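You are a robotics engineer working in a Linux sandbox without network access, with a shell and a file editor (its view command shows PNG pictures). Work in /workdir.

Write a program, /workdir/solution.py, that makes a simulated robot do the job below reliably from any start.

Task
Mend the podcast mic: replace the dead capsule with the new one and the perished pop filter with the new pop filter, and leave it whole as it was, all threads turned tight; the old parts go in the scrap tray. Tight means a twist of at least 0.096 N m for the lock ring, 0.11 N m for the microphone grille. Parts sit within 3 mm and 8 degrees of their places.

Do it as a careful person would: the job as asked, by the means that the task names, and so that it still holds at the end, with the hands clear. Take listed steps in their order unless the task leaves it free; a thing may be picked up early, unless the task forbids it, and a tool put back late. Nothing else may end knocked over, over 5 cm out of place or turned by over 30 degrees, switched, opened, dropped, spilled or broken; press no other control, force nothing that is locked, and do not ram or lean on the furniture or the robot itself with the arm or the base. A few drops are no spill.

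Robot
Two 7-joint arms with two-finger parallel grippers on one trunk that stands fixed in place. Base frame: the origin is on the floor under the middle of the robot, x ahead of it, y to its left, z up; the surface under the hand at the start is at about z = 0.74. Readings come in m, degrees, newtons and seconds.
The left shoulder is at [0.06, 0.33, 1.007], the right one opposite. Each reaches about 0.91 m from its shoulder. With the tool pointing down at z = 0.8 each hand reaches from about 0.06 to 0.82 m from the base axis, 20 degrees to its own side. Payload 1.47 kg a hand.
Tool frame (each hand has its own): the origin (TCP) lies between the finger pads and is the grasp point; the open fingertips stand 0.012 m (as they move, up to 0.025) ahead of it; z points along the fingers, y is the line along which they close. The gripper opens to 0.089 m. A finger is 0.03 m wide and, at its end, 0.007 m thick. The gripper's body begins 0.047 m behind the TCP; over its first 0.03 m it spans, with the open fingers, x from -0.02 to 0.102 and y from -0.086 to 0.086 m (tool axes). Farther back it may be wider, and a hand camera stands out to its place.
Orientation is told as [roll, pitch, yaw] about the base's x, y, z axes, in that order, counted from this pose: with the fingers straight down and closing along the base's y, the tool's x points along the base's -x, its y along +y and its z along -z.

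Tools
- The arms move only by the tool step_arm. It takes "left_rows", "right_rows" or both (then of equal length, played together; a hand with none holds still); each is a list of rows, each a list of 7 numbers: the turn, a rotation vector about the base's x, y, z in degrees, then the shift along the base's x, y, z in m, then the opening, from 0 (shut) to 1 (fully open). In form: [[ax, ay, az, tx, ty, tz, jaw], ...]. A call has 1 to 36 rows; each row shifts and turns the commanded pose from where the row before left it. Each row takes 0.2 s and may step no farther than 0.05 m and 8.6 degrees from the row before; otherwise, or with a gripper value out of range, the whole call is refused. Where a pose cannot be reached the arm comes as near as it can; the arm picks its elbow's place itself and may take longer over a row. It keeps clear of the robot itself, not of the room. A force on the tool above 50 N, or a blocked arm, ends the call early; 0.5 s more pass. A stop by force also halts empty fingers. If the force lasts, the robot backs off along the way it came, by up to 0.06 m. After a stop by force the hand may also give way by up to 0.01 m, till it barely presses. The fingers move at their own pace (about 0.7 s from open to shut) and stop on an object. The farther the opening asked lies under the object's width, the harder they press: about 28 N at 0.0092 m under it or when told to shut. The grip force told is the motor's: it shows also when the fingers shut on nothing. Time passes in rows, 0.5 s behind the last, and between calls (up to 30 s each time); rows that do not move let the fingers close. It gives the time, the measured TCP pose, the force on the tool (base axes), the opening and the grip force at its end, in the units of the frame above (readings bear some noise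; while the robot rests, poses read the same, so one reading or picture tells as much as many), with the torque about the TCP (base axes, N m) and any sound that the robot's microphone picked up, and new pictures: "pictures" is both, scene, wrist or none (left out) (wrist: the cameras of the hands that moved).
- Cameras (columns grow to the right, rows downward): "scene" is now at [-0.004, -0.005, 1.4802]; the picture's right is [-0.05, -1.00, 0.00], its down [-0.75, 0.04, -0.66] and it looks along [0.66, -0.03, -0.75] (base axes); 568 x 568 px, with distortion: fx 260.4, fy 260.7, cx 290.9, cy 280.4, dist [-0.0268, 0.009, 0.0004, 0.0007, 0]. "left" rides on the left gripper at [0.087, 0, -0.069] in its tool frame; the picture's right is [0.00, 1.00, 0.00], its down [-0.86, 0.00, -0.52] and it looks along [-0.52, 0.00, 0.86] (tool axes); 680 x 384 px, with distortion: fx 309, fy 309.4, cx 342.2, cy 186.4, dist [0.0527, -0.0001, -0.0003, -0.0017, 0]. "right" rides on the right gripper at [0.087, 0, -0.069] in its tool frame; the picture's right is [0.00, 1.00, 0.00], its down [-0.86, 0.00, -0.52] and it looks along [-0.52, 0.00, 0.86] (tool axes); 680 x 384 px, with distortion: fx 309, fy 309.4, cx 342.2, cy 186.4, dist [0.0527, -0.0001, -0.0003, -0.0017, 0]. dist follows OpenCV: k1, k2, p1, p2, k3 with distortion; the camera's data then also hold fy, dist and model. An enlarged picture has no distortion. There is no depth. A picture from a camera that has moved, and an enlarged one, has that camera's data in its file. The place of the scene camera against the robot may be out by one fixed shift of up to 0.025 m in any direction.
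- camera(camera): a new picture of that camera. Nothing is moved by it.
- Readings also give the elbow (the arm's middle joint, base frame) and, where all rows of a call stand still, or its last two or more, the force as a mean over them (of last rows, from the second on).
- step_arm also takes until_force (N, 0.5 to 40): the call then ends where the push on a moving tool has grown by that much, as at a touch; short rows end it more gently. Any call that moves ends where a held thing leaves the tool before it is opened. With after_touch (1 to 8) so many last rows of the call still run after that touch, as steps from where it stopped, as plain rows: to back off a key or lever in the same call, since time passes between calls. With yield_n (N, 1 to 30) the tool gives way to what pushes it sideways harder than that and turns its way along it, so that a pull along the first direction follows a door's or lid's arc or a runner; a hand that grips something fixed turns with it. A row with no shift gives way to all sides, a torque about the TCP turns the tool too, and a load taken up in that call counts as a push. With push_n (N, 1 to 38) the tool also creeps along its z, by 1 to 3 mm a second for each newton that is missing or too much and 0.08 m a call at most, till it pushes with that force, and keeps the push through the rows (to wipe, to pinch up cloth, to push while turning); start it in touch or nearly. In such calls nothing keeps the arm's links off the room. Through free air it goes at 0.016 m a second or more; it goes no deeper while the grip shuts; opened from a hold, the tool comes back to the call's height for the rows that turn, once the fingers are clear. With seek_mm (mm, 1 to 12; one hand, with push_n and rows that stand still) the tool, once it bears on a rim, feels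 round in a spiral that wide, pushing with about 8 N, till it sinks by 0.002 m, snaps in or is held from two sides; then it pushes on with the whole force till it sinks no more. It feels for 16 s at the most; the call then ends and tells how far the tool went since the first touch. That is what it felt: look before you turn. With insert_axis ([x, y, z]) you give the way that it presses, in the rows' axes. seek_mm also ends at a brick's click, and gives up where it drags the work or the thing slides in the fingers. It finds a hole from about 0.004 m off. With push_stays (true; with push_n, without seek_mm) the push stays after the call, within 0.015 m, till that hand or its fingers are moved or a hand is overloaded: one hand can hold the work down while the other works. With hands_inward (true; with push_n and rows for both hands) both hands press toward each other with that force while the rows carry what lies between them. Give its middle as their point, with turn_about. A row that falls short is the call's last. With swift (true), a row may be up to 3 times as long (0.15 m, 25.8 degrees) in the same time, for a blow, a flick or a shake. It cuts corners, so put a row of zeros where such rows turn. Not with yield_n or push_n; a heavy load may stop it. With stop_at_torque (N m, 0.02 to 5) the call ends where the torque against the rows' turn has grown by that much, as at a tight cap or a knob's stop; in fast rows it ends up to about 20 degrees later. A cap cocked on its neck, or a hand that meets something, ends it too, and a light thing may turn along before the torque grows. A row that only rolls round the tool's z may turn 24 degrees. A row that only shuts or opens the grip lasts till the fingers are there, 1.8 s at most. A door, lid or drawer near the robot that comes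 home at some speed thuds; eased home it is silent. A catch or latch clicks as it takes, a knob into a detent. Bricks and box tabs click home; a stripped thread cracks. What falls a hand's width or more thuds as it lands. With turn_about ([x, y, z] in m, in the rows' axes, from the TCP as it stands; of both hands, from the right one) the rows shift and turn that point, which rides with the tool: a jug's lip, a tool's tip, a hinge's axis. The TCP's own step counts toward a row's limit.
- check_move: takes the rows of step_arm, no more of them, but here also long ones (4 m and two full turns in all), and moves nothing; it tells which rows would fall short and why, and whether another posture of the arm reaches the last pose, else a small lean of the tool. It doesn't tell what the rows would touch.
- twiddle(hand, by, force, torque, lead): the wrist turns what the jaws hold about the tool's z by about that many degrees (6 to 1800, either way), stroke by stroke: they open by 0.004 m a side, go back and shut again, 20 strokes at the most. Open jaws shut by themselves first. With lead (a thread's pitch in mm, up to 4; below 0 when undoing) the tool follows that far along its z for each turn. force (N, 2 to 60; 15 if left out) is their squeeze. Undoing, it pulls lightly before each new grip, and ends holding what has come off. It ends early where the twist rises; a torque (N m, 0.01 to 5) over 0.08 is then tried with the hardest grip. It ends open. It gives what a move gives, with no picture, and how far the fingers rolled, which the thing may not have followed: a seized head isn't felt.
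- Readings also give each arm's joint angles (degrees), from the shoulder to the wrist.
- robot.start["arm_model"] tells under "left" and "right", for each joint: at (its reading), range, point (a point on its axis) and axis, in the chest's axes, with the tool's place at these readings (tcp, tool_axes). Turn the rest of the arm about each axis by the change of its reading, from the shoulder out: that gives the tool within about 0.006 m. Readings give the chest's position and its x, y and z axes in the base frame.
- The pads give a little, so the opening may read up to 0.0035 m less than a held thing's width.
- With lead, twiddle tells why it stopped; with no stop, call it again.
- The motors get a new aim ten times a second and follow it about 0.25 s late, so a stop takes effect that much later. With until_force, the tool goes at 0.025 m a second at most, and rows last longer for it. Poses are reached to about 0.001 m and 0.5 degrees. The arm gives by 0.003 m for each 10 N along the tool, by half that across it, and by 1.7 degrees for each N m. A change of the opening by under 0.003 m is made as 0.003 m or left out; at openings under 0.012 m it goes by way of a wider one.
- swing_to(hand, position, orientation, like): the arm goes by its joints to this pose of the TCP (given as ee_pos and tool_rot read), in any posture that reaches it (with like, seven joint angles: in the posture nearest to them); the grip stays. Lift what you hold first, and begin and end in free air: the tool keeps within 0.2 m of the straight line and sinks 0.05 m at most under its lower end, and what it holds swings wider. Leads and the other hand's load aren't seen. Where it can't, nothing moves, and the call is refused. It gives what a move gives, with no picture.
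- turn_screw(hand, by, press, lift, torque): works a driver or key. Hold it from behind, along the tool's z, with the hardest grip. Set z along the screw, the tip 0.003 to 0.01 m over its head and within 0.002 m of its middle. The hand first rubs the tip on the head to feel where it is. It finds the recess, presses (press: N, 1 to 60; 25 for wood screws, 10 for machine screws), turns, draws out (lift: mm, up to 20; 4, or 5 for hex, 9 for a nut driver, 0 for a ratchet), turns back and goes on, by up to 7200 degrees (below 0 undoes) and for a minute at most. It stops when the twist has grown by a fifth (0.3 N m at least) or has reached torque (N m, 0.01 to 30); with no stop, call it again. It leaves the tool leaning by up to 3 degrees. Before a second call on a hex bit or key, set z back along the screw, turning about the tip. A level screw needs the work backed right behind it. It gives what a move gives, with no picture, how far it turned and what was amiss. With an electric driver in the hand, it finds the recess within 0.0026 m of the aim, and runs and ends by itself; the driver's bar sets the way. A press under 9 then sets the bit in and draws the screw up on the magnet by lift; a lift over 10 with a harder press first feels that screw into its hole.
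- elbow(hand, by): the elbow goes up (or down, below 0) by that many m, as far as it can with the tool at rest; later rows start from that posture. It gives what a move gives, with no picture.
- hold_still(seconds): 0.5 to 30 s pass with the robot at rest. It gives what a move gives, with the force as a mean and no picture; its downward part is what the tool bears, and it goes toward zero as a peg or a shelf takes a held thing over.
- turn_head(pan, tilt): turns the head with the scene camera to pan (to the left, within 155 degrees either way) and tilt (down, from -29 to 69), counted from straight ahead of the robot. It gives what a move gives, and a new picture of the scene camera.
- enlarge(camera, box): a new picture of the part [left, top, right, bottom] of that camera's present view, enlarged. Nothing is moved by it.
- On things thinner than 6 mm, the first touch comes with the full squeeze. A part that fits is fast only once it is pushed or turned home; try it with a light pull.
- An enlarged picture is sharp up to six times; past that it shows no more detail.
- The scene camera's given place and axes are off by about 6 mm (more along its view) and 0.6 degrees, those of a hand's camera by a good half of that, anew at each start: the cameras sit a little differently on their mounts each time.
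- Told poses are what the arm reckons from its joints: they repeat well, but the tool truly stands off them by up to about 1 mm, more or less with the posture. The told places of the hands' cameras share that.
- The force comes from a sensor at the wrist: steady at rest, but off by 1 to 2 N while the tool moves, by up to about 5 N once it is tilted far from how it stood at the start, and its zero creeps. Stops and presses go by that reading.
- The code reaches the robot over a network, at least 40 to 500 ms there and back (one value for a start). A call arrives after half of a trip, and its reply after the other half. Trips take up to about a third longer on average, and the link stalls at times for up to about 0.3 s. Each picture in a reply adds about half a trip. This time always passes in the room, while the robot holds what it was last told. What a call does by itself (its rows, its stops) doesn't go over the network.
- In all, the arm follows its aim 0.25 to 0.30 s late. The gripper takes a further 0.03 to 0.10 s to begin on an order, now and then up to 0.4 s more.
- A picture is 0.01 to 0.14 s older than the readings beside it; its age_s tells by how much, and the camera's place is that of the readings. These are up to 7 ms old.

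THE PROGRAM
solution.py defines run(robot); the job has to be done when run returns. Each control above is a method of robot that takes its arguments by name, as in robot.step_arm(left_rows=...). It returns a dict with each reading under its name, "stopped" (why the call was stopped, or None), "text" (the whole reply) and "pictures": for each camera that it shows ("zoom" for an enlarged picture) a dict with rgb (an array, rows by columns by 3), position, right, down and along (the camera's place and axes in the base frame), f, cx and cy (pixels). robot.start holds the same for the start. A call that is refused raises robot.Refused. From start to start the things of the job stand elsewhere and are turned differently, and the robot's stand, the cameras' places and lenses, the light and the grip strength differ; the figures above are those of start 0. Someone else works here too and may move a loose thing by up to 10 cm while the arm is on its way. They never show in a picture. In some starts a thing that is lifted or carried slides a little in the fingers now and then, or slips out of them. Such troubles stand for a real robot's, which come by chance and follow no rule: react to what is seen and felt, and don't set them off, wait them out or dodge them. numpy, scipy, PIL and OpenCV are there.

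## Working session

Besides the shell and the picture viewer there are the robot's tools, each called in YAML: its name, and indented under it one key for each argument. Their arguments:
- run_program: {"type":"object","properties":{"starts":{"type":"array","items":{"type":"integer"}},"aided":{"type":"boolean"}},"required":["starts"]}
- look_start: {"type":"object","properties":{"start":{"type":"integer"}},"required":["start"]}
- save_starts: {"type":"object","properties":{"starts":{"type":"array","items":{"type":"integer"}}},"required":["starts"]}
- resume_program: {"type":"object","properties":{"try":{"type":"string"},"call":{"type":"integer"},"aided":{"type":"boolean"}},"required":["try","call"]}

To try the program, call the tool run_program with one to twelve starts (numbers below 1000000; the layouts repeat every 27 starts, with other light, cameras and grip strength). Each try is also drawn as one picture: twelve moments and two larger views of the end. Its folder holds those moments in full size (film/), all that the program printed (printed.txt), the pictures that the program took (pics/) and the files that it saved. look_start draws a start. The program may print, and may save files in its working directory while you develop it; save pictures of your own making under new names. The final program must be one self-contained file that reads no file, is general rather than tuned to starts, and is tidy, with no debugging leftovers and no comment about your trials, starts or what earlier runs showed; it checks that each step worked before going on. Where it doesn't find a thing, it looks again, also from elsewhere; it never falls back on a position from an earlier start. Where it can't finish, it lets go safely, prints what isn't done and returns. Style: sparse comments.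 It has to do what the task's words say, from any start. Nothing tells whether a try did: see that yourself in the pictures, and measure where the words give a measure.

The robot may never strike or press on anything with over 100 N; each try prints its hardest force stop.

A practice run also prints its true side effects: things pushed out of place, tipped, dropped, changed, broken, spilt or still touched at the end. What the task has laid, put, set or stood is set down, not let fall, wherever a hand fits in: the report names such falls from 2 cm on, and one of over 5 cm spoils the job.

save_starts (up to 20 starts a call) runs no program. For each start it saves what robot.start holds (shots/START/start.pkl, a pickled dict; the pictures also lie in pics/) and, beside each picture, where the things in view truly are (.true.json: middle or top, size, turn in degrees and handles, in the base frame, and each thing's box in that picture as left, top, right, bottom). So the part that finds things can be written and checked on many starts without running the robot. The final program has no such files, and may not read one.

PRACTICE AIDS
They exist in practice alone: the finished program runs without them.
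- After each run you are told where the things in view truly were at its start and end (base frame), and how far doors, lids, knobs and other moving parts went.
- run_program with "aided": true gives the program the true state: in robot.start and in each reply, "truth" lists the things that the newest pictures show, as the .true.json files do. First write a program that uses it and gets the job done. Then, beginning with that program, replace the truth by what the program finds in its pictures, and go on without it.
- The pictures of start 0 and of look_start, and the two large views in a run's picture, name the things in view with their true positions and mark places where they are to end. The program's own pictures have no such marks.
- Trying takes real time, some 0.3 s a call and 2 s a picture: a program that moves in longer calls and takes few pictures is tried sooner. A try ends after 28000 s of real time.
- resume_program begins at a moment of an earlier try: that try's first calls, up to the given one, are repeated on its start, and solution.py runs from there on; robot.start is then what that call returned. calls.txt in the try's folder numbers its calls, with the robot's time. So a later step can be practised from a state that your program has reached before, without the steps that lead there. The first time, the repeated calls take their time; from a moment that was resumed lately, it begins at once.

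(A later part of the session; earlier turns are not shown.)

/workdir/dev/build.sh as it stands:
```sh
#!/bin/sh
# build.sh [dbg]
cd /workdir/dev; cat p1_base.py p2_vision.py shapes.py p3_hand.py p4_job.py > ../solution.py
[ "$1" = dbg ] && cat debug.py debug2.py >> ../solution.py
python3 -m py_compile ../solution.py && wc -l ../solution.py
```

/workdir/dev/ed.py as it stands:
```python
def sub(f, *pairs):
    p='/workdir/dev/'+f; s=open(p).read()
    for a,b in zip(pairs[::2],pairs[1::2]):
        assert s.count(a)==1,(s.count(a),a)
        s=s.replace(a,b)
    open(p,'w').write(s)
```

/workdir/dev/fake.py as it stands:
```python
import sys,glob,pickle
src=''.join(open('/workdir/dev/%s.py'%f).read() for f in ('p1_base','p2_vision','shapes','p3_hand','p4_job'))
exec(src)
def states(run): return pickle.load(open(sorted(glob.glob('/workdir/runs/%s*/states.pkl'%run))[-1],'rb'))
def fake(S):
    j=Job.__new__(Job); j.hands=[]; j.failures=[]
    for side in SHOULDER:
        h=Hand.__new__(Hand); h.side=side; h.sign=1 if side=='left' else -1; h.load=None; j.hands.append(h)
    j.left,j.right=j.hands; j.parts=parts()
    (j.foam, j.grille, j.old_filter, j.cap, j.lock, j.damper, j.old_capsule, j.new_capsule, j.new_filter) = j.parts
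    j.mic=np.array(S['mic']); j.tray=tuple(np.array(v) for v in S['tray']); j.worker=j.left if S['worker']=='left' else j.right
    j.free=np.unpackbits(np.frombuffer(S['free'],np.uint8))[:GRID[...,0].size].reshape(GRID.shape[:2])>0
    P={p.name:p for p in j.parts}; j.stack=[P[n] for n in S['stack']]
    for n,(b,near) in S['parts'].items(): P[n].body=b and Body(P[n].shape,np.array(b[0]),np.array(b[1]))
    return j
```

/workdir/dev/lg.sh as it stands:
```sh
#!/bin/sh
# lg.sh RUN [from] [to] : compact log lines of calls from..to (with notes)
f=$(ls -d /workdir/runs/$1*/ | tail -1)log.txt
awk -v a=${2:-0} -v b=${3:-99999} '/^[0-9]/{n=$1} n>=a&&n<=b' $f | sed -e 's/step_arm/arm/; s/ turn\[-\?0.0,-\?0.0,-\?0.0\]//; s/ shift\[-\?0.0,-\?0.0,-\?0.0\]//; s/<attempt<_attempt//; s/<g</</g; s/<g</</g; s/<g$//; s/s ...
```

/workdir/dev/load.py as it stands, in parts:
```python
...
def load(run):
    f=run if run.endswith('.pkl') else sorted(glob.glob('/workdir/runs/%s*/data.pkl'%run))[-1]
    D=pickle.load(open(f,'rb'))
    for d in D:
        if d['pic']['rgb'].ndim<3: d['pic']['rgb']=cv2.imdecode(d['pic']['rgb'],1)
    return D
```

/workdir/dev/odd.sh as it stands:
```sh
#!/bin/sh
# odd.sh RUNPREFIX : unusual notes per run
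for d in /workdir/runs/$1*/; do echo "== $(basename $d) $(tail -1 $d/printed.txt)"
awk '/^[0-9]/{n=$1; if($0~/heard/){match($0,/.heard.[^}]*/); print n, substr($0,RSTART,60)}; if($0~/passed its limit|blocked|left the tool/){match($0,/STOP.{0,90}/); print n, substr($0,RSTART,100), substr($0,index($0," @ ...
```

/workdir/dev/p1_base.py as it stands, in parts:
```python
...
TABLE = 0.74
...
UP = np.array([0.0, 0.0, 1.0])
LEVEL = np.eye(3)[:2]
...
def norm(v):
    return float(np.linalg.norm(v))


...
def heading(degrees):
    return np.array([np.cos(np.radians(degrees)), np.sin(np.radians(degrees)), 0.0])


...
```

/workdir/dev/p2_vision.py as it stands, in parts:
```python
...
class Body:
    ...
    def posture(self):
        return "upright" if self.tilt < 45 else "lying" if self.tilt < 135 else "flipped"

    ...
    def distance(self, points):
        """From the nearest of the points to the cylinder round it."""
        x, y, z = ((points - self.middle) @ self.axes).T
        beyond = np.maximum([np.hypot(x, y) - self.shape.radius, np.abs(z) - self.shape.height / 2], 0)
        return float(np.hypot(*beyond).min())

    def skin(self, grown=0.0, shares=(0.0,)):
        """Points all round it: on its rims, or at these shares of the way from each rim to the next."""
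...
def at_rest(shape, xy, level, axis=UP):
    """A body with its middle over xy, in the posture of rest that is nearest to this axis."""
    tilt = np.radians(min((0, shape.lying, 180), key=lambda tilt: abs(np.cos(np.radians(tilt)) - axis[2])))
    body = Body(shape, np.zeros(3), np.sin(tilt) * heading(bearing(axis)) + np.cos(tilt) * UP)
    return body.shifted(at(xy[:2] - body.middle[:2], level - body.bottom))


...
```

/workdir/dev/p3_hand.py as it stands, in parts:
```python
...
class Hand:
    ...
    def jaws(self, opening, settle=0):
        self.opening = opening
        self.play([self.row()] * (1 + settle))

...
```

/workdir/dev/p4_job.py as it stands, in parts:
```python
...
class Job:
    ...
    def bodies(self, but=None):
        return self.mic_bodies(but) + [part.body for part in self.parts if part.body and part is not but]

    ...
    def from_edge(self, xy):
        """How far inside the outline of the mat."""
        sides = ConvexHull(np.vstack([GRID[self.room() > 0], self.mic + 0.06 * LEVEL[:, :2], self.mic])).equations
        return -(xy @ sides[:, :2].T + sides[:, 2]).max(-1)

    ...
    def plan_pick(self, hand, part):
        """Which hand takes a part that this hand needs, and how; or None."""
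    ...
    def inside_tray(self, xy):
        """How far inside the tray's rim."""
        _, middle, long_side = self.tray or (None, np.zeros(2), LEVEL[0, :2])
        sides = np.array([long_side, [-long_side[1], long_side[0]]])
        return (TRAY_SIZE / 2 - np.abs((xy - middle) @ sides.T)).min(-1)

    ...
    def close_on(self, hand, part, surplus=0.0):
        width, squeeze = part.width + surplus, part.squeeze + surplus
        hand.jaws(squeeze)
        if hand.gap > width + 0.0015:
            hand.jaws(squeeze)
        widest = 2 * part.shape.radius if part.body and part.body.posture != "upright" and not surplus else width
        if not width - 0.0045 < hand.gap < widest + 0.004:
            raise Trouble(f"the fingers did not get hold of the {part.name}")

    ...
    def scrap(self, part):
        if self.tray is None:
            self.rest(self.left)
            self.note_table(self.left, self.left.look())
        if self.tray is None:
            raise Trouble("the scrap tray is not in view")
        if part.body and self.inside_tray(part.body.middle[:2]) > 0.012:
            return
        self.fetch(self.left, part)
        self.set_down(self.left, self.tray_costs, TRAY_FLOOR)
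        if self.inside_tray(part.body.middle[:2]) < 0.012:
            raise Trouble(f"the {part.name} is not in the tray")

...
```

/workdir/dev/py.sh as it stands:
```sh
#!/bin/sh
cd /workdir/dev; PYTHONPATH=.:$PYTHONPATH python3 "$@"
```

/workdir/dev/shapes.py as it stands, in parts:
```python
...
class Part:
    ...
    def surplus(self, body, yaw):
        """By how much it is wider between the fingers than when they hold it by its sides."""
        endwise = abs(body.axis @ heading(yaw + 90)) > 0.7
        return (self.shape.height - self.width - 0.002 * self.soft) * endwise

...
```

```bash
cd /workdir/dev; cat > /tmp/e.py <<'EOF'
from ed import sub
sub('p4_job.py',
'''        _, middle, long_side = self.tray or (None, np.zeros(2), LEVEL[0, :2])
''',
'''        if self.tray is None:
            return np.full(xy.shape[:-1], -np.inf)
        _, middle, long_side = self.tray
''')
EOF
./py.sh /tmp/e.py && ./build.sh dbg; grep -h "@jaws<close_on" /workdir/runs/06[12]*/log.txt | grep -E "jaw0.0(554|346)" | sed -E 's/.*(jaw0.[0-9]+).*(gap[0-9.]+ g[0-9.-]+).*@jaws<(.{0,30}).*/\1 \2 \3/' | sort | uniq -c; W=250 ./lg.sh 062_start18 30 50
```

```text
1569 ../solution.py
      1 jaw0.0346 gap0.0315 g17.9 close_on<pick<fetch<put_on<att
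      1 jaw0.0346 gap0.0333 g2.0 close_on<pick<fetch<put_on<att
      1 jaw0.0346 gap0.0343 g0.4 close_on<pull_off<take_off<att
      1 jaw0.0346 gap0.0343 g0.5 close_on<pick<fetch<put_on<att
      1 jaw0.0346 gap0.0343 g0.7 close_on<pick<fetch<put_on<att
      1 jaw0.0346 gap0.0344 g0.3 close_on<pull_off<take_off<att
      1 jaw0.0346 gap0.0344 g0.4 close_on<pull_off<take_off<att
      1 jaw0.0346 gap0.0344 g1.5 close_on<pull_off<take_off<att
      1 jaw0.0346 gap0.0347 g0.7 close_on<pull_off<take_off<att
      1 jaw0.0346 gap0.0348 g0.1 close_on<pick<fetch<put_on<att
      2 jaw0.0346 gap0.0348 g0.1 close_on<pick<fetch<scrap<atte
      1 jaw0.0346 gap0.0348 g0.9 close_on<pull_off<take_off<att
      1 jaw0.0346 gap0.0352 g0.1 close_on<pick<fetch<scrap<atte
      1 jaw0.0346 gap0.0352 g0.4 close_on<pick<fetch<put_on<att
      1 jaw0.0346 gap0.0352 g0.5 close_on<pull_off<take_off<att
      1 jaw0.0346 gap0.0352 g1.0 close_on<pull_off<take_off<att
      1 jaw0.0346 gap0.0353 g1.6 close_on<pick<fetch<scrap<atte
      1 jaw0.0346 gap0.0354 g0.2 close_on<pick<fetch<put_on<att
      1 jaw0.0346 gap0.0354 g0.5 close_on<pick<fetch<put_on<att
      1 jaw0.0346 gap0.0359 g3.2 close_on<pull_off<take_off<att
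      1 jaw0.0554 gap0.0552 g0.5 close_on<pull_off<take_off<att
      1 jaw0.0554 gap0.0552 g0.8 close_on<pull_off<take_off<att
      1 jaw0.0554 gap0.0553 g0.6 close_on<pull_off<take_off<att
      1 jaw0.0554 gap0.0553 g1.1 close_on<pull_off<take_off<att
      1 jaw0.0554 gap0.0553 g1.2 close_on<pull_off<take_off<att
      1 jaw0.0554 gap0.0554 g0.8 close_on<pick<fetch<put_on<att
      1 jaw0.0554 gap0.0554 g0.8 close_on<pull_off<take_off<att
      1 jaw0.0554 gap0.0555 g1.1 close_on<pull_off<take_off<att
      1 jaw0.0554 gap0.0556 g1.0 close_on<pull_off<take_off<att
      1 jaw0.0554 gap0.0557 g1.0 close_on<pick<fetch<put_on<att
      2 jaw0.0554 gap0.0557 g1.1 close_on<pick<fetch<put_on<att
      1 jaw0.0554 gap0.0558 g1.5 close_on<pull_off<take_off<att
      1 jaw0.0554 gap0.0561 g1.3 close_on<pick<fetch<put_on<att
30 47.7 elbow R by=0.3 -> p[0.5667,-0.1086,0.9547] r[0.2,-0.3,-13.8] F[0.0,0.0,0.1] M[0.0,0.01,0.0] gap0.0888 g0.0 j[-104,-85,65,92,84,114,175] EXTRA {'right hand out of reach,approached as far as the arm can': 'row 1'} @raise_elbow<fly<travel<calibr
31 48.9 arm R n9 turn[-0.1,0.3,-157.7] shift[0.2,-0.7,0.3] jaw0.0890 -> p[0.5668,-0.1088,0.9546] r[0.1,0.2,-13.8] F[0.0,-0.1,-0.3] M[0.01,0.01,0.0] gap0.0888 g0.1 j[-105,-86,65,92,85,115,175] EXTRA {'right hand out of reach,approached as far as the a
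32 48.9 enlarge R box=[109,1,570,261] pic18 @zoom<calibrate<get_ready
# CALIB right [6.0314, 3.7792, -4.7495, 6.6169, -5.1222] [0.5656, -0.1088] true [0.567, -0.109, 0.795] yaw -73.0 q0.93 d[3.9, -1.4, -4.9] t0.0 | q0.94 d[3.1, -3.3, -5.1] t0.0 | q0.94 d[2.8, -3.2, -5.2] t0.0 | apart [ 0.1 -0.1]
# ==== STEP take_off foam windshield t 48.9 call 33
33 53.5 arm R n9 turn[-0.2,0.1,180.0] jaw0.0738 -> p[0.5669,-0.1084,0.9546] r[-0.5,0.3,166.4] F[-0.5,0.1,-0.1] M[0.01,-0.06,0.02] gap0.0739 g0.1 j[-103,-82,68,93,82,111,-5] @move<go<fly<travel<go_over_mic
34 55.9 elbow R by=0.3 -> p[0.5669,-0.1095,0.9554] r[-0.4,0.3,166.2] F[0.2,-0.4,-0.1] M[0.05,0.05,0.02] gap0.0739 g0.1 j[-124,-20,142,98,13,66,28] EXTRA {'right hand out of reach,approached as far as the arm can': 'row 1'} @raise_elbow<fly<travel<go_
35 61.1 arm R n22 turn[-0.3,0.4,-157.6] shift[-1.3,0.7,-15.4] jaw0.0738 -> p[0.5656,-0.1082,0.9392] r[0.2,-0.2,8.5] F[0.1,0.1,-0.1] M[-0.02,0.01,0.0] gap0.0739 g0.1 j[-103,-32,114,99,32,70,174] @move<go<fly<travel<go_over_mic
36 61.1 enlarge R box=[167,24,504,214] pic19 @zoom<go_over_mic<pull_off<take_off<attempt
# MIC [0.5656, -0.1087] true [0.567, -0.109, 0.795] yaw -73.0 q0.85 d[0.0, 0.1, 0.0] t0.0
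37 65.6 arm R n15 turn[-0.2,0.1,0.0] shift[0.0,-0.4,-65.4] jaw0.0738 until_force=6 -> p[0.5658,-0.1085,0.8738] r[-0.3,0.0,8.6] F[0.0,0.3,-0.1] M[-0.04,0.01,0.01] gap0.0739 g0.1 j[-102,-42,112,102,43,66,168] @move<lower<pull_off<take_off
38 66.9 arm R n1 jaw0.0554 -> p[0.5658,-0.1088,0.8746] r[-0.3,0.0,8.6] F[0.1,0.0,0.2] M[-0.01,0.01,0.0] gap0.0556 g1.0 j[-102,-42,112,103,43,66,168] @jaws<close_on<pull_off<take_off
39 69.8 arm R n10 shift[0.0,0.0,49.0] jaw0.0554 -> p[0.5658,-0.1082,0.923] r[-0.3,0.0,8.6] F[0.0,-0.1,-0.3] M[0.01,0.0,0.0] gap0.0556 g1.7 j[-101,-39,109,99,38,71,170] @move<pull_off<take_off<_attempt2
40 71.1 arm R n2 shift[0.0,0.0,15.0] jaw0.0554 -> p[0.5655,-0.1083,0.9376] r[-0.3,0.0,8.6] F[0.1,0.0,-0.2] M[0.0,0.01,0.01] gap0.0556 g1.0 j[-100,-38,108,98,38,73,171] @move<go<pull_off<take_off
41 71.1 enlarge R box=[60,78,601,384] pic20 @zoom<inspect<pull_off<take_off<attempt
# INSPECT foam windshield True held [0.0, 0.2, 29.8] err[-0.5, 0.7, -0.7] tilt0 q0.83 d[1.2, 0.2, 6.5] t2.5 | col[0.36, -0.59, -1.12, 0.03] n131 True
42 73.2 elbow R by=0.3 -> p[0.5656,-0.1084,0.9375] r[-0.4,0.0,8.6] F[0.1,-0.2,-0.1] M[0.03,0.02,0.0] gap0.0556 g1.3 j[-104,-32,116,99,30,69,175] EXTRA {'right hand out of reach,approached as far as the arm can': 'row 1'} @raise_elbow<fly<travel<set_d
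43 76.3 arm R n7 turn[0.4,0.1,-2.0] shift[64.4,129.4,-2.7] jaw0.0554 -> p[0.6212,0.0023,0.9364] r[0.3,0.0,6.9] F[0.1,0.1,0.0] M[-0.02,0.01,0.0] gap0.0556 g1.0 j[-115,-81,73,62,90,109,175] EXTRA {'right hand out of reach,approached as far as the arm c
44 78.4 arm R n3 turn[-0.3,-0.0,-0.3] shift[8.8,18.7,-1.6] jaw0.0554 -> p[0.6206,0.0056,0.9352] r[-0.1,0.1,7.4] F[0.4,-0.3,-0.6] M[0.03,0.04,0.01] gap0.0556 g0.7 j[-115,-81,73,61,90,110,175] EXTRA {'right hand out of reach,approached as far as the ar
# !! park raised the right hand did not get to [0.63  0.021 0.935]
45 78.4 enlarge R box=[64,82,597,384] pic21 @zoom<inspect<recover
# INSPECT foam windshield True held [-0.0, 0.2, 31.3] err[-1.4, 0.6, -1.6] tilt0 q0.85 d[1.1, 0.1, 6.7] t2.0 | col[0.35, -0.57, -1.1, 0.04] n140 True
46 80.3 arm R n2 turn[0.1,-0.1,-0.0] shift[0.0,0.0,1.2] jaw0.0554 -> p[0.6203,0.0055,0.9361] r[0.3,0.0,7.4] F[0.1,0.0,-0.1] M[-0.01,0.01,0.0] gap0.0556 g1.4 j[-115,-81,73,62,90,109,175] @move<go<recover<_attempt2
47 81.7 arm R n3 turn[-0.2,-0.0,-0.8] shift[9.6,15.5,0.4] jaw0.0554 -> p[0.6204,0.0054,0.9362] r[-0.2,0.1,7.4] F[0.0,0.1,0.0] M[0.0,0.01,0.01] gap0.0556 g1.4 j[-115,-81,73,61,90,110,175] EXTRA {'right hand out of reach,approached as far as the arm ca
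48 83.0 arm R n3 turn[0.2,-0.1,-0.8] shift[9.6,15.6,0.4] jaw0.0554 -> p[0.6206,0.0057,0.9361] r[0.3,-0.1,7.4] F[0.1,-0.1,-0.3] M[0.01,0.01,0.0] gap0.0556 g1.9 j[-115,-81,73,61,90,109,175] EXTRA {'right hand out of reach,approached as far as the arm c
# !! park raised the right hand did not get to [0.63  0.021 0.937]
49 84.4 arm R n3 turn[-0.3,0.1,-0.8] shift[9.4,15.3,0.5] jaw0.0554 -> p[0.6208,0.0055,0.9361] r[-0.2,0.1,7.4] F[-0.1,-0.1,-0.3] M[0.01,-0.01,0.0] gap0.0556 g1.3 j[-115,-81,73,61,90,110,176] EXTRA {'right hand out of reach,approached as far as the arm
50 85.7 arm R n3 turn[0.2,-0.1,-0.8] shift[9.2,15.5,0.5] jaw0.0554 -> p[0.6208,0.0064,0.9364] r[0.2,-0.5,7.4] F[0.0,-0.1,0.0] M[0.02,-0.01,0.0] gap0.0556 g1.0 j[-114,-81,73,62,90,109,175] EXTRA {'right hand out of reach,approached as far as the arm c
# !! park raised the right hand did not get to [0.63  0.021 0.937]
```

```bash
cd /workdir; python3 - <<'EOF'
import pickle,glob,numpy as np
for f in sorted(glob.glob('shots/*/start.pkl'),key=lambda f:int(f.split('/')[1])):
    s=pickle.load(open(f,'rb'))
    print(f.split('/')[1], np.round(s['left_joint angles']).astype(int).tolist(), np.round(s['left_tool_rot']).tolist(), np.round(s['right_joint angles']).astype(int).tolist(), np.round(s['right_tool_rot']).tolist())
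print([ (j['range']) for j in s['arm_model']['right']['joints']] if 'joints' in s['arm_model']['right'] else s['arm_model']['right'])
EOF
grep -l "gap0.0315 g17.9" runs/06*/log.txt; grep -h -B3 -A6 "gap0.0315 g17.9" runs/06*/log.txt | cut -c1-230; W=200 dev/lg.sh 062_start18 0 30
```

```text
0 [40, -13, -14, 120, -3, 72, -153] [0.0, 0.0, 0.0] [64, -26, -24, 113, -10, 91, -138] [0.0, 0.0, 0.0]
1 [72, -43, -39, 120, -25, 96, -141] [-0.0, 0.0, 0.0] [54, -18, -15, 117, -5, 80, -140] [0.0, 0.0, 0.0]
2 [83, -39, -48, 122, -28, 87, -136] [0.0, 0.0, 0.0] [57, -22, -19, 120, -7, 81, -140] [0.0, 0.0, -0.0]
3 [69, -25, -40, 124, -16, 76, -144] [0.0, -0.0, -0.0] [60, -12, -30, 119, -6, 71, -148] [0.0, 0.0, 0.0]
4 [71, -25, -52, 118, -20, 79, -154] [0.0, -0.0, 0.0] [60, -23, -21, 118, -8, 84, -139] [0.0, 0.0, 0.0]
5 [61, -28, -23, 120, -11, 87, -139] [0.0, 0.0, 0.0] [58, -11, -28, 116, -5, 73, -148] [-0.0, 0.0, 0.0]
6 [82, -46, -46, 125, -31, 90, -134] [0.0, -0.0, 0.0] [34, -6, -5, 110, 0, 76, -150] [0.0, 0.0, 0.0]
7 [53, -9, -23, 112, -3, 76, -149] [-0.0, 0.0, 0.0] [78, -35, -43, 116, -23, 91, -140] [0.0, 0.0, 0.0]
8 [50, -16, -12, 108, -3, 89, -141] [0.0, 0.0, -0.0] [64, -34, -25, 118, -14, 94, -138] [-0.0, -0.0, 0.0]
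9 [52, -18, -14, 116, -4, 82, -141] [-0.0, 0.0, 0.0] [71, -46, -40, 127, -28, 91, -140] [0.0, 0.0, 0.0]
10 [57, -27, -37, 126, -16, 76, -153] [0.0, 0.0, 0.0] [84, -19, -50, 116, -15, 77, -141] [0.0, 0.0, -0.0]
11 [62, -26, -23, 121, -10, 83, -138] [-0.0, -0.0, -0.0] [59, -25, -21, 119, -9, 85, -140] [0.0, 0.0, 0.0]
12 [60, -24, -21, 114, -8, 89, -140] [0.0, 0.0, 0.0] [81, -30, -49, 125, -23, 76, -139] [-0.0, 0.0, 0.0]
13 [62, -27, -23, 121, -10, 84, -138] [0.0, 0.0, 0.0] [63, -31, -25, 121, -13, 88, -138] [-0.0, 0.0, -0.0]
14 [74, -19, -44, 122, -14, 73, -144] [0.0, 0.0, 0.0] [76, -38, -44, 123, -25, 87, -139] [0.0, 0.0, -0.0]
15 [63, -26, -24, 116, -10, 88, -138] [0.0, 0.0, 0.0] [56, -18, -17, 111, -5, 87, -140] [0.0, 0.0, 0.0]
16 [40, -14, -14, 118, -4, 76, -153] [0.0, 0.0, 0.0] [90, -46, -51, 113, -35, 99, -137] [0.0, 0.0, -0.0]
17 [40, -14, -14, 122, -4, 72, -153] [-0.0, -0.0, 0.0] [111, -39, -87, 97, -39, 86, -153] [0.0, -0.0, -0.0]
18 [53, -9, -23, 113, -4, 75, -149] [0.0, 0.0, 0.0] [-64, -37, 49, 121, 27, 86, 157] [0.0, 0.0, 0.0]
19 [40, -14, -14, 122, -4, 72, -153] [0.0, 0.0, 0.0] [60, -25, -22, 115, -9, 89, -140] [0.0, 0.0, 0.0]
{'at': [60.02, -24.92, -21.52, 114.77, -8.83, 88.59, -139.45], 'range': [[-175.0, 175.0], [-116.0, 118.0], [-175.0, 175.0], [-3.0, 181.0], [-175.0, 175.0], [-95.0, 178.0], [-175.0, 175.0]], 'point': [[0.06, -0.33, 0.0], [0.06, -0.33, 0.0], [-0.0017, -0.4369, 0.2657], [0.0371, -0.4082, 0.2863], [0.3065, -0.1934, 0.3546], [0.3065, -0.1934, 0.3546], [0.3642, -0.1439, 0.2576]], 'axis': [[0.0, 0.0, 1.0], [-0.8662, 0.4997, 0.0], [-0.2105, -0.3649, 0.9069], [-0.6396, 0.753, 0.1545], [0.7595, 0.65, -0.0241], [-0.6502, 0.7598, 0.001], [-0.0003, 0.0011, -1.0]], 'slides': [False, False, False, False, False, False, False], 'tcp': [0.3641, -0.1437, 0.1078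], 'tool_axes': [[-1.0, -0.0002, 0.0003], [-0.0002, 1.0, 0.0011], [-0.0003, 0.0011, -1.0]]}
runs/062_start15/log.txt
326 679.3 step_arm L n11 turn[-0.0,-0.0,-0.0] shift[-0.2,1.2,-49.9] jaw0.0520 until_force=5 -> p[0.5674,-0.0979,0.769] r[0.1,0.1,-15.3] F[0.4,-0.2,0.0] M[0.05,0.06,0.01] gap0.0521 g0.0 j[37,52,4,73,-4,56,-153] @move<lower<pick<fet
327 679.3 enlarge L box=[212,183,468,327] pic92 @zoom<sight<g<pick<fetch<put_on
# SIGHT new pop filter True upright 0 [0.5677, -0.0981, 0.749] err[-0.3, 0.9, 0.0] tilt0 q0.98 d[0.3, -0.6, 0.0] t0.0
328 681.5 step_arm L n1 turn[0.0,0.0,0.0] shift[0.0,0.0,0.0] jaw0.0346 -> p[0.5673,-0.0979,0.7696] r[0.1,0.0,-15.3] F[0.4,-0.5,0.3] M[0.1,0.06,-0.01] gap0.0315 g17.9 j[37,52,4,73,-4,56,-153] @jaws<close_on<pick<fetch<put_on<attemp
329 682.5 step_arm L n3 turn[0.0,0.0,0.0] shift[0.0,0.0,20.0] jaw0.0346 -> p[0.5673,-0.098,0.7745] r[0.1,-0.1,-15.2] F[0.3,-0.1,-0.3] M[0.03,0.05,-0.01] gap0.0355 g0.7 j[37,51,4,73,-4,56,-153] STOP stopped in row 1 (left hand): th
330 684.3 step_arm L n4 turn[-0.1,0.1,0.0] shift[0.1,0.5,14.5] jaw0.0346 -> p[0.568,-0.0977,0.7895] r[0.1,0.0,-15.3] F[0.4,-0.1,-0.2] M[0.04,0.05,-0.01] gap0.0355 g1.1 j[37,50,5,73,-4,58,-153] @move<go<pick<fetch<put_on<attempt
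331 686.4 step_arm L n5 turn[-0.1,0.0,-0.0] shift[0.0,0.0,129.1] jaw0.0346 -> p[0.5672,-0.0977,0.9179] r[0.1,0.0,-15.3] F[0.4,0.0,-0.1] M[0.02,0.08,0.01] gap0.0355 g0.5 j[36,43,7,64,-5,74,-153] @move<go<fly<travel<go_over_mic<g
332 689.4 step_arm L n6 turn[-0.0,0.0,2.2] shift[75.9,117.0,6.8] jaw0.0346 -> p[0.6432,0.019,0.9253] r[-0.1,0.1,-13.3] F[0.5,-0.2,0.0] M[0.06,0.09,-0.01] gap0.0355 g1.3 j[26,42,3,64,-2,74,-164] @move<go<fly<travel<go_over_mic<g
333 689.4 enlarge L box=[165,25,517,224] pic93 @zoom<go_over_mic<g<put_on<attempt<_attempt
# MIC [0.6434, 0.0193] true [0.643, 0.018, 0.795] yaw -50.0 q0.92 d[-0.3, -0.3, 0.0] t0.0
0 0.0 start R -> p[0.4315,-0.3145,1.0615] r[0.0,0.0,0.0] F[-0.1,0.1,-0.1] M[-0.02,-0.02,0.0] gap0.0888 g0.1 j[-64,-37,49,121,27,86,157] pic0 pic1 pic2 @__init__
1 0.0 camera L pic3 @__init__<__init__
2 0.0 camera R pic4 @__init__<__init__
# ==== STEP get_ready t 0.0 call 3
3 2.4 arm L n3 shift[-45.9,16.1,-15.5] jaw0.0890 -> p[0.3999,0.1398,1.0304] r[0.0,0.0,0.0] F[0.3,-0.2,0.2] M[0.03,0.05,0.0] gap0.0888 g0.0 j[52,-19,-20,124,-6,74,-145] @move<go<look_round<survey<get_r
4 2.4 camera L pic5 @look<look_round<survey<get_ready<attempt
5 5.4 arm L n8 shift[0.0,240.1,-0.2] jaw0.0890 -> p[0.3996,0.3806,1.0303] r[0.0,0.0,0.0] F[0.1,-0.3,0.0] M[0.04,0.0,0.0] gap0.0888 g0.1 j[38,-35,-37,131,-20,79,-169] @move<go<look_round<survey<get_rea
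6 5.4 camera L pic6 @look<look_round<survey<get_ready<attempt
7 8.3 arm R n7 shift[-31.5,174.5,-31.5] jaw0.0890 -> p[0.3993,-0.1396,1.0298] r[-0.1,0.0,0.0] F[0.1,0.2,0.0] M[-0.03,0.01,0.0] gap0.0888 g0.0 j[-58,-54,59,120,44,94,170] @move<go<look_round<survey<get
8 8.3 camera R pic7 @look<look_round<survey<get_ready<attempt
9 11.5 arm R n9 shift[0.3,-240.2,0.1] jaw0.0890 -> p[0.3999,-0.38,1.0301] r[0.0,0.0,0.0] F[-0.1,0.1,-0.1] M[-0.02,-0.02,0.0] gap0.0888 g0.0 j[-70,-43,46,130,29,84,143] @move<go<look_round<survey<get_r
10 11.5 camera R pic8 @look<look_round<survey<get_ready<attempt
11 11.5 camera R pic9 @look<spot<survey<get_ready<attempt
12 11.5 enlarge R box=[384,207,497,271] pic10 @zoom<sight<spot<survey
# SIGHT new capsule True upright 0 [0.6155, -0.2335, 0.7588] err[-0.5, -2.5, -0.1] tilt0 q0.60 d[22.7, -13.2, 0.0] t0.0 | q0.42 d[-5.3, 0.2, 0.0] t0.0 | q0.54 d[-4.0, -9.3, 0.0] t0.0 | q0.75 d[6.5, 3.
13 11.5 camera R pic11 @look<spot<survey<get_ready<attempt
14 11.5 enlarge R box=[288,213,401,277] pic12 @zoom<sight<spot<survey
# SIGHT new pop filter True upright 0 [0.629, -0.3735, 0.749] err[4.0, -0.5, -6.0] tilt0 q0.97 d[-1.0, 1.5, 0.0] t0.0 | col[-0.41, 0.51, -0.14, 0.01] n73 True
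# SURVEY mic [0.5657, -0.1092] tray 0.0072 [0.5313, 0.1544] [0.3714, 0.9285] [-0.003, -0.2013, 4.6903, 0.0] [-0.0329, -0.2106, 4.682, 0.0]
15 17.9 elbow L by=0.3 -> p[0.4002,0.3802,1.0299] r[0.0,0.1,0.0] F[0.1,0.2,0.1] M[-0.02,0.01,0.0] gap0.0888 g0.1 j[32,-32,-32,131,-17,78,-172] EXTRA {'left hand out of reach,approached as far as the a
16 22.3 arm L n17 turn[0.0,-0.1,-26.0] shift[165.5,-489.4,-74.9] jaw0.0890 -> p[0.5658,-0.1094,0.9552] r[-0.1,0.0,-26.0] F[-0.1,0.2,-0.2] M[-0.03,-0.01,-0.01] gap0.0888 g0.1 j[48,45,-14,54,10,82,-169]
17 22.3 enlarge L box=[111,0,573,261] pic13 @zoom<calibrate<get_ready
18 24.9 arm L n6 turn[0.1,-0.0,90.0] shift[-0.1,0.2,-0.2] jaw0.0890 -> p[0.5656,-0.1092,0.9558] r[0.1,-0.1,64.1] F[-0.4,-0.2,0.5] M[0.03,-0.05,-0.01] gap0.0888 g0.0 j[55,48,-28,53,20,83,-83] @move<go<
19 24.9 enlarge L box=[110,0,571,260] pic14 @zoom<calibrate<get_ready
20 27.5 arm L n6 turn[-0.1,-0.0,90.0] shift[0.0,0.0,-0.3] jaw0.0890 -> p[0.5656,-0.109,0.9549] r[0.2,0.0,154.3] F[0.1,-0.1,0.2] M[0.0,0.01,0.0] gap0.0888 g0.0 j[60,50,-41,53,31,85,3] @move<go<fly<trav
21 27.5 enlarge L box=[110,0,572,261] pic15 @zoom<calibrate<get_ready
# CALIB left [-0.3188, 0.8733, -0.2656, 3.148, -2.9422] [0.5669, -0.1093] true [0.567, -0.109, 0.795] yaw -73.0 q0.95 d[0.0, 0.0, -0.4] t0.0 | q0.98 d[1.2, -1.0, -0.4] t0.0 | q0.93 d[1.8, -0.1, -0.6] 
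22 32.5 arm L n10 turn[0.1,-0.0,-188.4] jaw0.0890 -> p[0.5649,-0.1089,0.9551] r[0.1,-0.2,-34.4] F[0.0,0.0,-0.1] M[-0.01,0.0,0.0] gap0.0888 g0.0 j[44,44,-7,55,4,80,-175] @move<go<fly<rest<travel<calibr
23 36.8 arm L n17 turn[0.0,0.1,49.3] shift[-165.5,489.1,75.0] jaw0.0890 -> p[0.3992,0.3802,1.0295] r[0.1,0.2,15.1] F[-0.2,-0.4,0.0] M[0.05,-0.03,-0.01] gap0.0888 g0.0 j[24,-30,-26,131,-13,76,-161] @mo
24 38.8 elbow R by=0.3 -> p[0.4,-0.3804,1.03] r[0.0,0.0,-0.1] F[0.0,0.0,0.0] M[-0.01,0.0,0.0] gap0.0888 g0.0 j[-15,-26,6,132,3,75,169] EXTRA {'right hand out of reach,approached as far as the arm can'
25 42.0 arm R n11 turn[0.0,0.0,8.6] shift[166.9,271.1,-75.0] jaw0.0890 -> p[0.5668,-0.1088,0.9549] r[-0.1,0.1,8.4] F[0.0,0.1,0.1] M[-0.02,0.0,0.0] gap0.0888 g0.0 j[-100,-38,106,96,38,76,171] @move<go<
26 42.0 enlarge R box=[110,0,571,261] pic16 @zoom<calibrate<get_ready
27 43.8 elbow R by=0.3 -> p[0.5667,-0.1091,0.955] r[-0.1,0.1,8.3] F[0.2,0.0,0.0] M[0.0,0.04,0.0] gap0.0888 g0.1 j[-104,-32,114,96,30,72,175] EXTRA {'right hand out of reach,approached as far as the ar
28 46.0 arm R n6 turn[0.1,-0.1,-89.8] shift[0.2,-0.2,0.0] jaw0.0890 -> p[0.5667,-0.1088,0.9548] r[0.2,-0.4,-13.8] F[0.3,-0.1,-0.1] M[0.02,0.04,-0.01] gap0.0888 g0.1 j[-104,-85,65,92,84,114,175] EXTRA 
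29 46.0 enlarge R box=[109,0,571,260] pic17 @zoom<calibrate<get_ready
30 47.7 elbow R by=0.3 -> p[0.5667,-0.1086,0.9547] r[0.2,-0.3,-13.8] F[0.0,0.0,0.1] M[0.0,0.01,0.0] gap0.0888 g0.0 j[-104,-85,65,92,84,114,175] EXTRA {'right hand out of reach,approached as far as the
```

```bash
cd /workdir/dev; cat > /tmp/e.py <<'EOF'
from ed import sub
sub('p4_job.py',
'''        hand.jaws(squeeze)
        if hand.gap > width + 0.0015:
''',
'''        hand.jaws(squeeze)
        if hand.gap > width + 0.0015 or hand.gap < squeeze - 0.001:
''')
EOF
./py.sh /tmp/e.py && ./build.sh dbg
cat > /tmp/fe.py <<'EOF'
from fake import *
import time
rng=np.random.default_rng(0)
from collections import Counter
for run in ('062_start19','062_start17','061_start12'):
    ST=states(run); k=[k for k in ST if ST[k][0]=='scrap'][0]
    j=fake(ST[k][2])
    for part in (j.new_capsule,j.lock,j.grille):
        keep=part.body; C=Counter(); bad=[]
        n=0; t0=time.time()
        while n<80:
            xy=j.mic+rng.uniform(-.2,.2,2)
            if norm(xy-j.mic)>.2 or j.from_edge(xy)<0.01: continue
            ax=heading(rng.uniform(0,360)) if rng.random()<.7 else UP
            b=at_rest(part.shape,xy,TABLE,ax)
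            if min(o.distance(b.skin()) for o in j.bodies(part))<0.0005 or j.inside_tray(xy)>-.02: continue
            n+=1; part.body=b
            def ok():
                p=j.plan_pick(j.worker,part)
                if p: return '%s l%.0f%s%s'%(b.posture[0],p[1].lean,'a'*bool(p[1].aside),'e'*bool(part.surplus(b,p[1].yaw)))
            r=ok()
            if not r:
                old={p:p.body for p in j.parts if p is not part}
                for p in old: p.body=None
                r=ok() and 'cleared'
                for p in old: p.body=old[p]
            C[r]+=1
            if not r: bad.append('%s d%.0f x%.2f t%.0f'%(b.posture[0],1000*norm(xy-j.mic),xy[0],1000*j.inside_tray(xy)))
        part.body=keep
        print(run,part.name,dict(C),bad,round(time.time()-t0))
EOF
./py.sh /tmp/fe.py
```

```text
1569 ../solution.py
062_start19 new capsule {'cleared': 6, 'l l-45ae': 1, 'l l25': 17, None: 1, 'l l10': 2, 'u l10': 5, 'u l0': 25, 'l l0a': 2, 'l l0ae': 8, 'l l10e': 1, 'l l0': 5, 'l l0e': 3, 'u l20': 2, 'l l-45': 1, 'l l10ae': 1} ['l d89 x0.66 t-180'] 6
062_start19 lock ring {'l l25': 17, 'cleared': 6, 'u l0': 15, 'l l10ae': 1, 'l l0a': 6, 'u l10': 6, 'l l0ae': 4, 'l l0e': 12, 'l l0': 5, 'l l20a': 1, 'l l10a': 2, 'l l-45ae': 1, 'u l0a': 2, 'l l-45e': 1, 'l l-30ae': 1} [] 6
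062_start19 grille {'u l0': 31, 'l l0e': 12, 'l l25': 19, 'l l0': 2, 'l l0ae': 5, 'l l0a': 2, 'l l10': 3, 'u l10': 2, 'u l20': 2, 'l l-45ae': 1, 'l l-30a': 1} [] 5
062_start17 new capsule {'l l0ae': 6, 'l l10ae': 3, 'l l0e': 3, 'l l25': 14, 'l l-30e': 7, 'u l0': 16, 'cleared': 4, 'l l-30': 7, 'u l20': 2, 'l l0a': 2, 'u l10': 3, 'l l-30a': 1, 'l l20': 1, 'l l10': 1, 'l l-30ae': 2, 'l l20e': 1, 'l l0': 1, 'l l20a': 1, 'l l-45e': 1, None: 2, 'u l-30a': 1, 'u l-30': 1} ['l d105 x0.78 t-127', 'l d87 x0.75 t-104'] 7
062_start17 lock ring {'cleared': 8, 'u l0a': 2, 'u l0': 10, 'l l0e': 8, 'l l0': 4, 'l l-30': 5, 'u l20': 2, 'l l-30e': 5, 'l l-45e': 2, 'l l0ae': 4, 'u l-30a': 2, 'l l20': 1, 'l l25': 7, 'u l-30': 4, 'l l-45a': 1, 'l l0a': 2, None: 6, 'u l20a': 1, 'l l-30ae': 2, 'l l20e': 2, 'l l-45ae': 1, 'l l20a': 1} ['l d81 x0.74 t-189', 'l d86 x0.75 t-188', 'l d107 x0.76 t-199', 'u d103 x0.78 t-140', 'l d113 x0.79 t-127', 'l d112 x0.79 t-126'] 9
062_start17 grille {'l l0': 3, None: 4, 'l l25': 18, 'l l10e': 3, 'u l0': 11, 'l l-30': 6, 'l l-45': 1, 'l l10': 2, 'u l-30': 3, 'l l-45e': 2, 'l l0a': 2, 'u l20': 4, 'u l10': 4, 'l l0e': 8, 'l l-30ae': 2, 'l l-30e': 1, 'u l-30a': 1, 'l l10a': 1, 'cleared': 1, 'u l20a': 1, 'u l-45': 1, 'l l-45ae': 1} ['l d128 x0.70 t-39', 'l d136 x0.74 t-32', 'l d120 x0.79 t-153', 'l d117 x0.72 t-50'] 7
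061_start12 new capsule {'l l-45ae': 1, 'u l0': 22, 'l l0ae': 3, 'l l0': 6, 'l l0e': 8, 'l l25': 26, 'l l-45a': 1, 'l l0a': 6, 'cleared': 3, 'l l-30a': 1, 'l l-30ae': 1, 'l l20a': 2} [] 6
061_start12 lock ring {'u l0': 18, 'l l0e': 11, 'l l25': 25, 'l l0': 6, 'l l0a': 4, 'cleared': 4, 'l l0ae': 8, 'u l20': 1, 'u l-30': 1, 'l l-30a': 1, 'u l10': 1} [] 7
061_start12 grille {'l l0e': 7, 'l l25': 28, 'u l0': 25, 'l l0ae': 6, 'l l0': 7, 'l l0a': 3, 'l l-45ae': 1, 'u l10': 1, 'l l10ae': 1, 'cleared': 1} [] 7
```

run_program:
  starts: [17,18,19]
  aided: true

```text
start 17: the program ran to its end; ended at 735 s after 395 calls; force stops 0; side effects: none; picture: runs/063_start17/film.png
truly, at the start (base frame, m): podcast mic middle [0.675, -0.074, 0.795], turned -47.0 degrees; new capsule middle [0.589, -0.396, 0.765], turned 101.0 degrees; new pop filter middle [0.592, -0.305, 0.755], turned 11.0 degrees; foam windshield middle [0.675, -0.074, 0.875], turned -47.0 degrees; microphone grille middle [0.675, -0.074, 0.86], turned -47.0 degrees; scrap top [0.718, 0.164, 0.744], turned -105.0 degrees; spares board middle [0.646, -0.376, 0.745], turned -87.0 degrees; scrap tray middle [0.718, 0.164, 0.752], turned -105.0 degrees
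truly, at the end (base frame, m): podcast mic middle [0.675, -0.074, 0.795], turned -47.0 degrees; resonator cap middle [0.676, -0.073, 0.872], turned 14.0 degrees; foam windshield middle [0.676, -0.073, 0.875], turned -45.0 degrees; microphone grille middle [0.675, -0.074, 0.86], turned 88.0 degrees; dead capsule middle [0.705, 0.15, 0.763], turned -37.0 degrees; perished pop filter middle [0.72, 0.194, 0.753], turned 37.0 degrees; scrap top [0.719, 0.164, 0.744], turned -105.0 degrees; spares board middle [0.646, -0.376, 0.745], turned -87.0 degrees; red tour t-shirt middle [0.65, 0.601, 0.781], its own corners (two of the hem, then the upper outer ends) [[0.514, 0.645, 0.742], [0.65, 0.619, 0.741], [0.564, 0.524, 0.743], [0.58, 0.68, 0.741]], the middle of its top edge [0.789, 0.592, 0.749], 13% lying open
The mic is mended.
t 735 calls 396 cpu 27

start 18: the program ran to its end; ended at 747 s after 393 calls; force stops 0; side effects: none; picture: runs/063_start18/film.png
truly, at the start (base frame, m): podcast mic middle [0.567, -0.109, 0.795], turned -73.0 degrees; new capsule middle [0.616, -0.231, 0.759], turned -111.0 degrees; new pop filter middle [0.625, -0.373, 0.755], turned -53.0 degrees; foam windshield middle [0.567, -0.109, 0.875], turned -73.0 degrees; microphone grille middle [0.567, -0.109, 0.86], turned -73.0 degrees; scrap top [0.532, 0.153, 0.744], turned -112.0 degrees; scrap tray middle [0.532, 0.153, 0.752], turned -112.0 degrees; spares board middle [0.611, -0.403, 0.745], turned -87.0 degrees
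truly, at the end (base frame, m): podcast mic middle [0.567, -0.109, 0.795], turned -73.0 degrees; foam windshield middle [0.567, -0.109, 0.875], turned -71.0 degrees; microphone grille middle [0.567, -0.109, 0.86], turned 65.0 degrees; dead capsule middle [0.526, 0.135, 0.763], turned -109.0 degrees; perished pop filter middle [0.549, 0.178, 0.753], turned -172.0 degrees; scrap top [0.532, 0.153, 0.744], turned -112.0 degrees; spares board middle [0.611, -0.403, 0.745], turned -87.0 degrees; scrap tray middle [0.532, 0.153, 0.752], turned -112.0 degrees; red tour t-shirt middle [0.6, 0.601, 0.781], its own corners (two of the hem, then the upper outer ends) [[0.464, 0.645, 0.742], [0.6, 0.619, 0.741], [0.514, 0.524, 0.743], [0.53, 0.679, 0.741]], the middle of its top edge [0.739, 0.592, 0.749], 13% lying open
The mic is mended.
t 747 calls 394 cpu 27

start 19: the program ran to its end; ended at 615 s after 385 calls; force stops 0; side effects: none; picture: runs/063_start19/film.png
truly, at the start (base frame, m): podcast mic middle [0.566, 0.013, 0.795], turned -151.0 degrees; new capsule middle [0.609, -0.253, 0.765], turned 166.0 degrees; new pop filter middle [0.554, -0.353, 0.755], turned -179.0 degrees; foam windshield middle [0.566, 0.013, 0.875], turned -151.0 degrees; microphone grille middle [0.566, 0.013, 0.86], turned -151.0 degrees; scrap top [0.544, 0.274, 0.744], turned -126.0 degrees; scrap tray middle [0.544, 0.274, 0.752], turned -126.0 degrees
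truly, at the end (base frame, m): podcast mic middle [0.566, 0.013, 0.795], turned -151.0 degrees; foam windshield middle [0.567, 0.013, 0.875], turned -153.0 degrees; microphone grille middle [0.566, 0.013, 0.86], turned -16.0 degrees; dead capsule middle [0.531, 0.26, 0.763], turned 97.0 degrees; perished pop filter middle [0.55, 0.285, 0.761], turned 135.0 degrees; scrap top [0.545, 0.274, 0.744], turned -126.0 degrees; scrap tray middle [0.545, 0.274, 0.752], turned -126.0 degrees; spares board middle [0.584, -0.301, 0.745], turned -80.0 degrees
The mic is mended.
t 615 calls 386 cpu 27
```

```bash
cd /workdir/dev; mkdir -p bak3; cp p1_base.py p2_vision.py shapes.py p3_hand.py p4_job.py bak3/
./odd.sh 063; grep -h "SCREW" ../runs/063*/log.txt; grep '^#' ../runs/063_start19/log.txt | grep -i "perished" | cut -c1-220
```

```text
== 063_start17 t 735 calls 396 cpu 27
43 STOP stopped in row 17 (right hand): the held thing left the tool; the commanded pose is now the mea  @move<lower<set_down<park<g<take_off
== 063_start18 t 747 calls 394 cpu 27
208 STOP stopped in row 1 (left hand): the held thing left the tool; the commanded pose is now the measu  @jaws<close_on<pick<fetch<scrap<attempt
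326 STOP stopped in row 1 (right hand): the held thing left the tool; the commanded pose is now the meas  @jaws<close_on<pick<fetch<put_on<attempt
== 063_start19 t 615 calls 386 cpu 27
43 STOP stopped in row 16 (right hand): the held thing left the tool; the commanded pose is now the mea  @move<lower<set_down<park<g<take_off
325 STOP stopped in row 18 (right hand): the held thing left the tool; the commanded pose is now the mea  @move<lower<insert<put_on<attempt<_attempt
# SCREW lock ring 1297.1992
# SCREW grille 1072.1956
# SCREW lock ring 1072.1862
# SCREW grille 1069.9956
# SCREW lock ring 1097.2654
# SCREW grille 1073.5556
# ==== STEP take_off perished pop filter t 128.5 call 82
# INSPECT perished pop filter True held [0.1, -0.0, 32.8] err[-0.3, -0.3, -0.3] tilt1 q0.92 d[0.2, 0.1, 1.2] t1.0 | col[0.3, -0.23, -1.18, 0.03] n66 True
# INSPECT perished pop filter True held [0.1, -0.0, 32.8] err[-0.3, -0.3, -0.5] tilt2 q0.94 d[0.2, -0.1, 5.0] t1.2 | col[0.3, -0.24, -0.99, 0.02] n66 True
# SIGHT perished pop filter True upright 0 [0.5126, -0.117, 0.749] err[-0.4, 0.0, 0.0] tilt0 q0.99 d[-0.3, 0.1, 0.0] t0.0
# ==== STEP scrap perished pop filter t 313.6 call 201
# SIGHT perished pop filter True upright 0 [0.5124, -0.1159, 0.749] err[-0.6, 1.1, 0.0] tilt0 q0.96 d[-0.2, 1.1, 0.0] t0.0
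# SIGHT perished pop filter True upright 0 [0.5125, -0.1159, 0.749] err[-0.5, 1.1, 0.0] tilt0 q0.95 d[0.0, -0.1, 0.0] t0.0
# INSPECT perished pop filter True held [-0.3, -0.0, 29.3] err[-0.0, 1.2, 0.5] tilt0 q0.86 d[0.0, 0.0, 4.9] t0.3 | col[0.32, -0.24, -1.1, 0.03] n65 True
# SIGHT perished pop filter True upright 0 [0.5525, 0.2845, 0.753] err[2.5, -0.5, -8.0] tilt30 q0.78 d[3.0, -1.0, 0.0] t0.0
```

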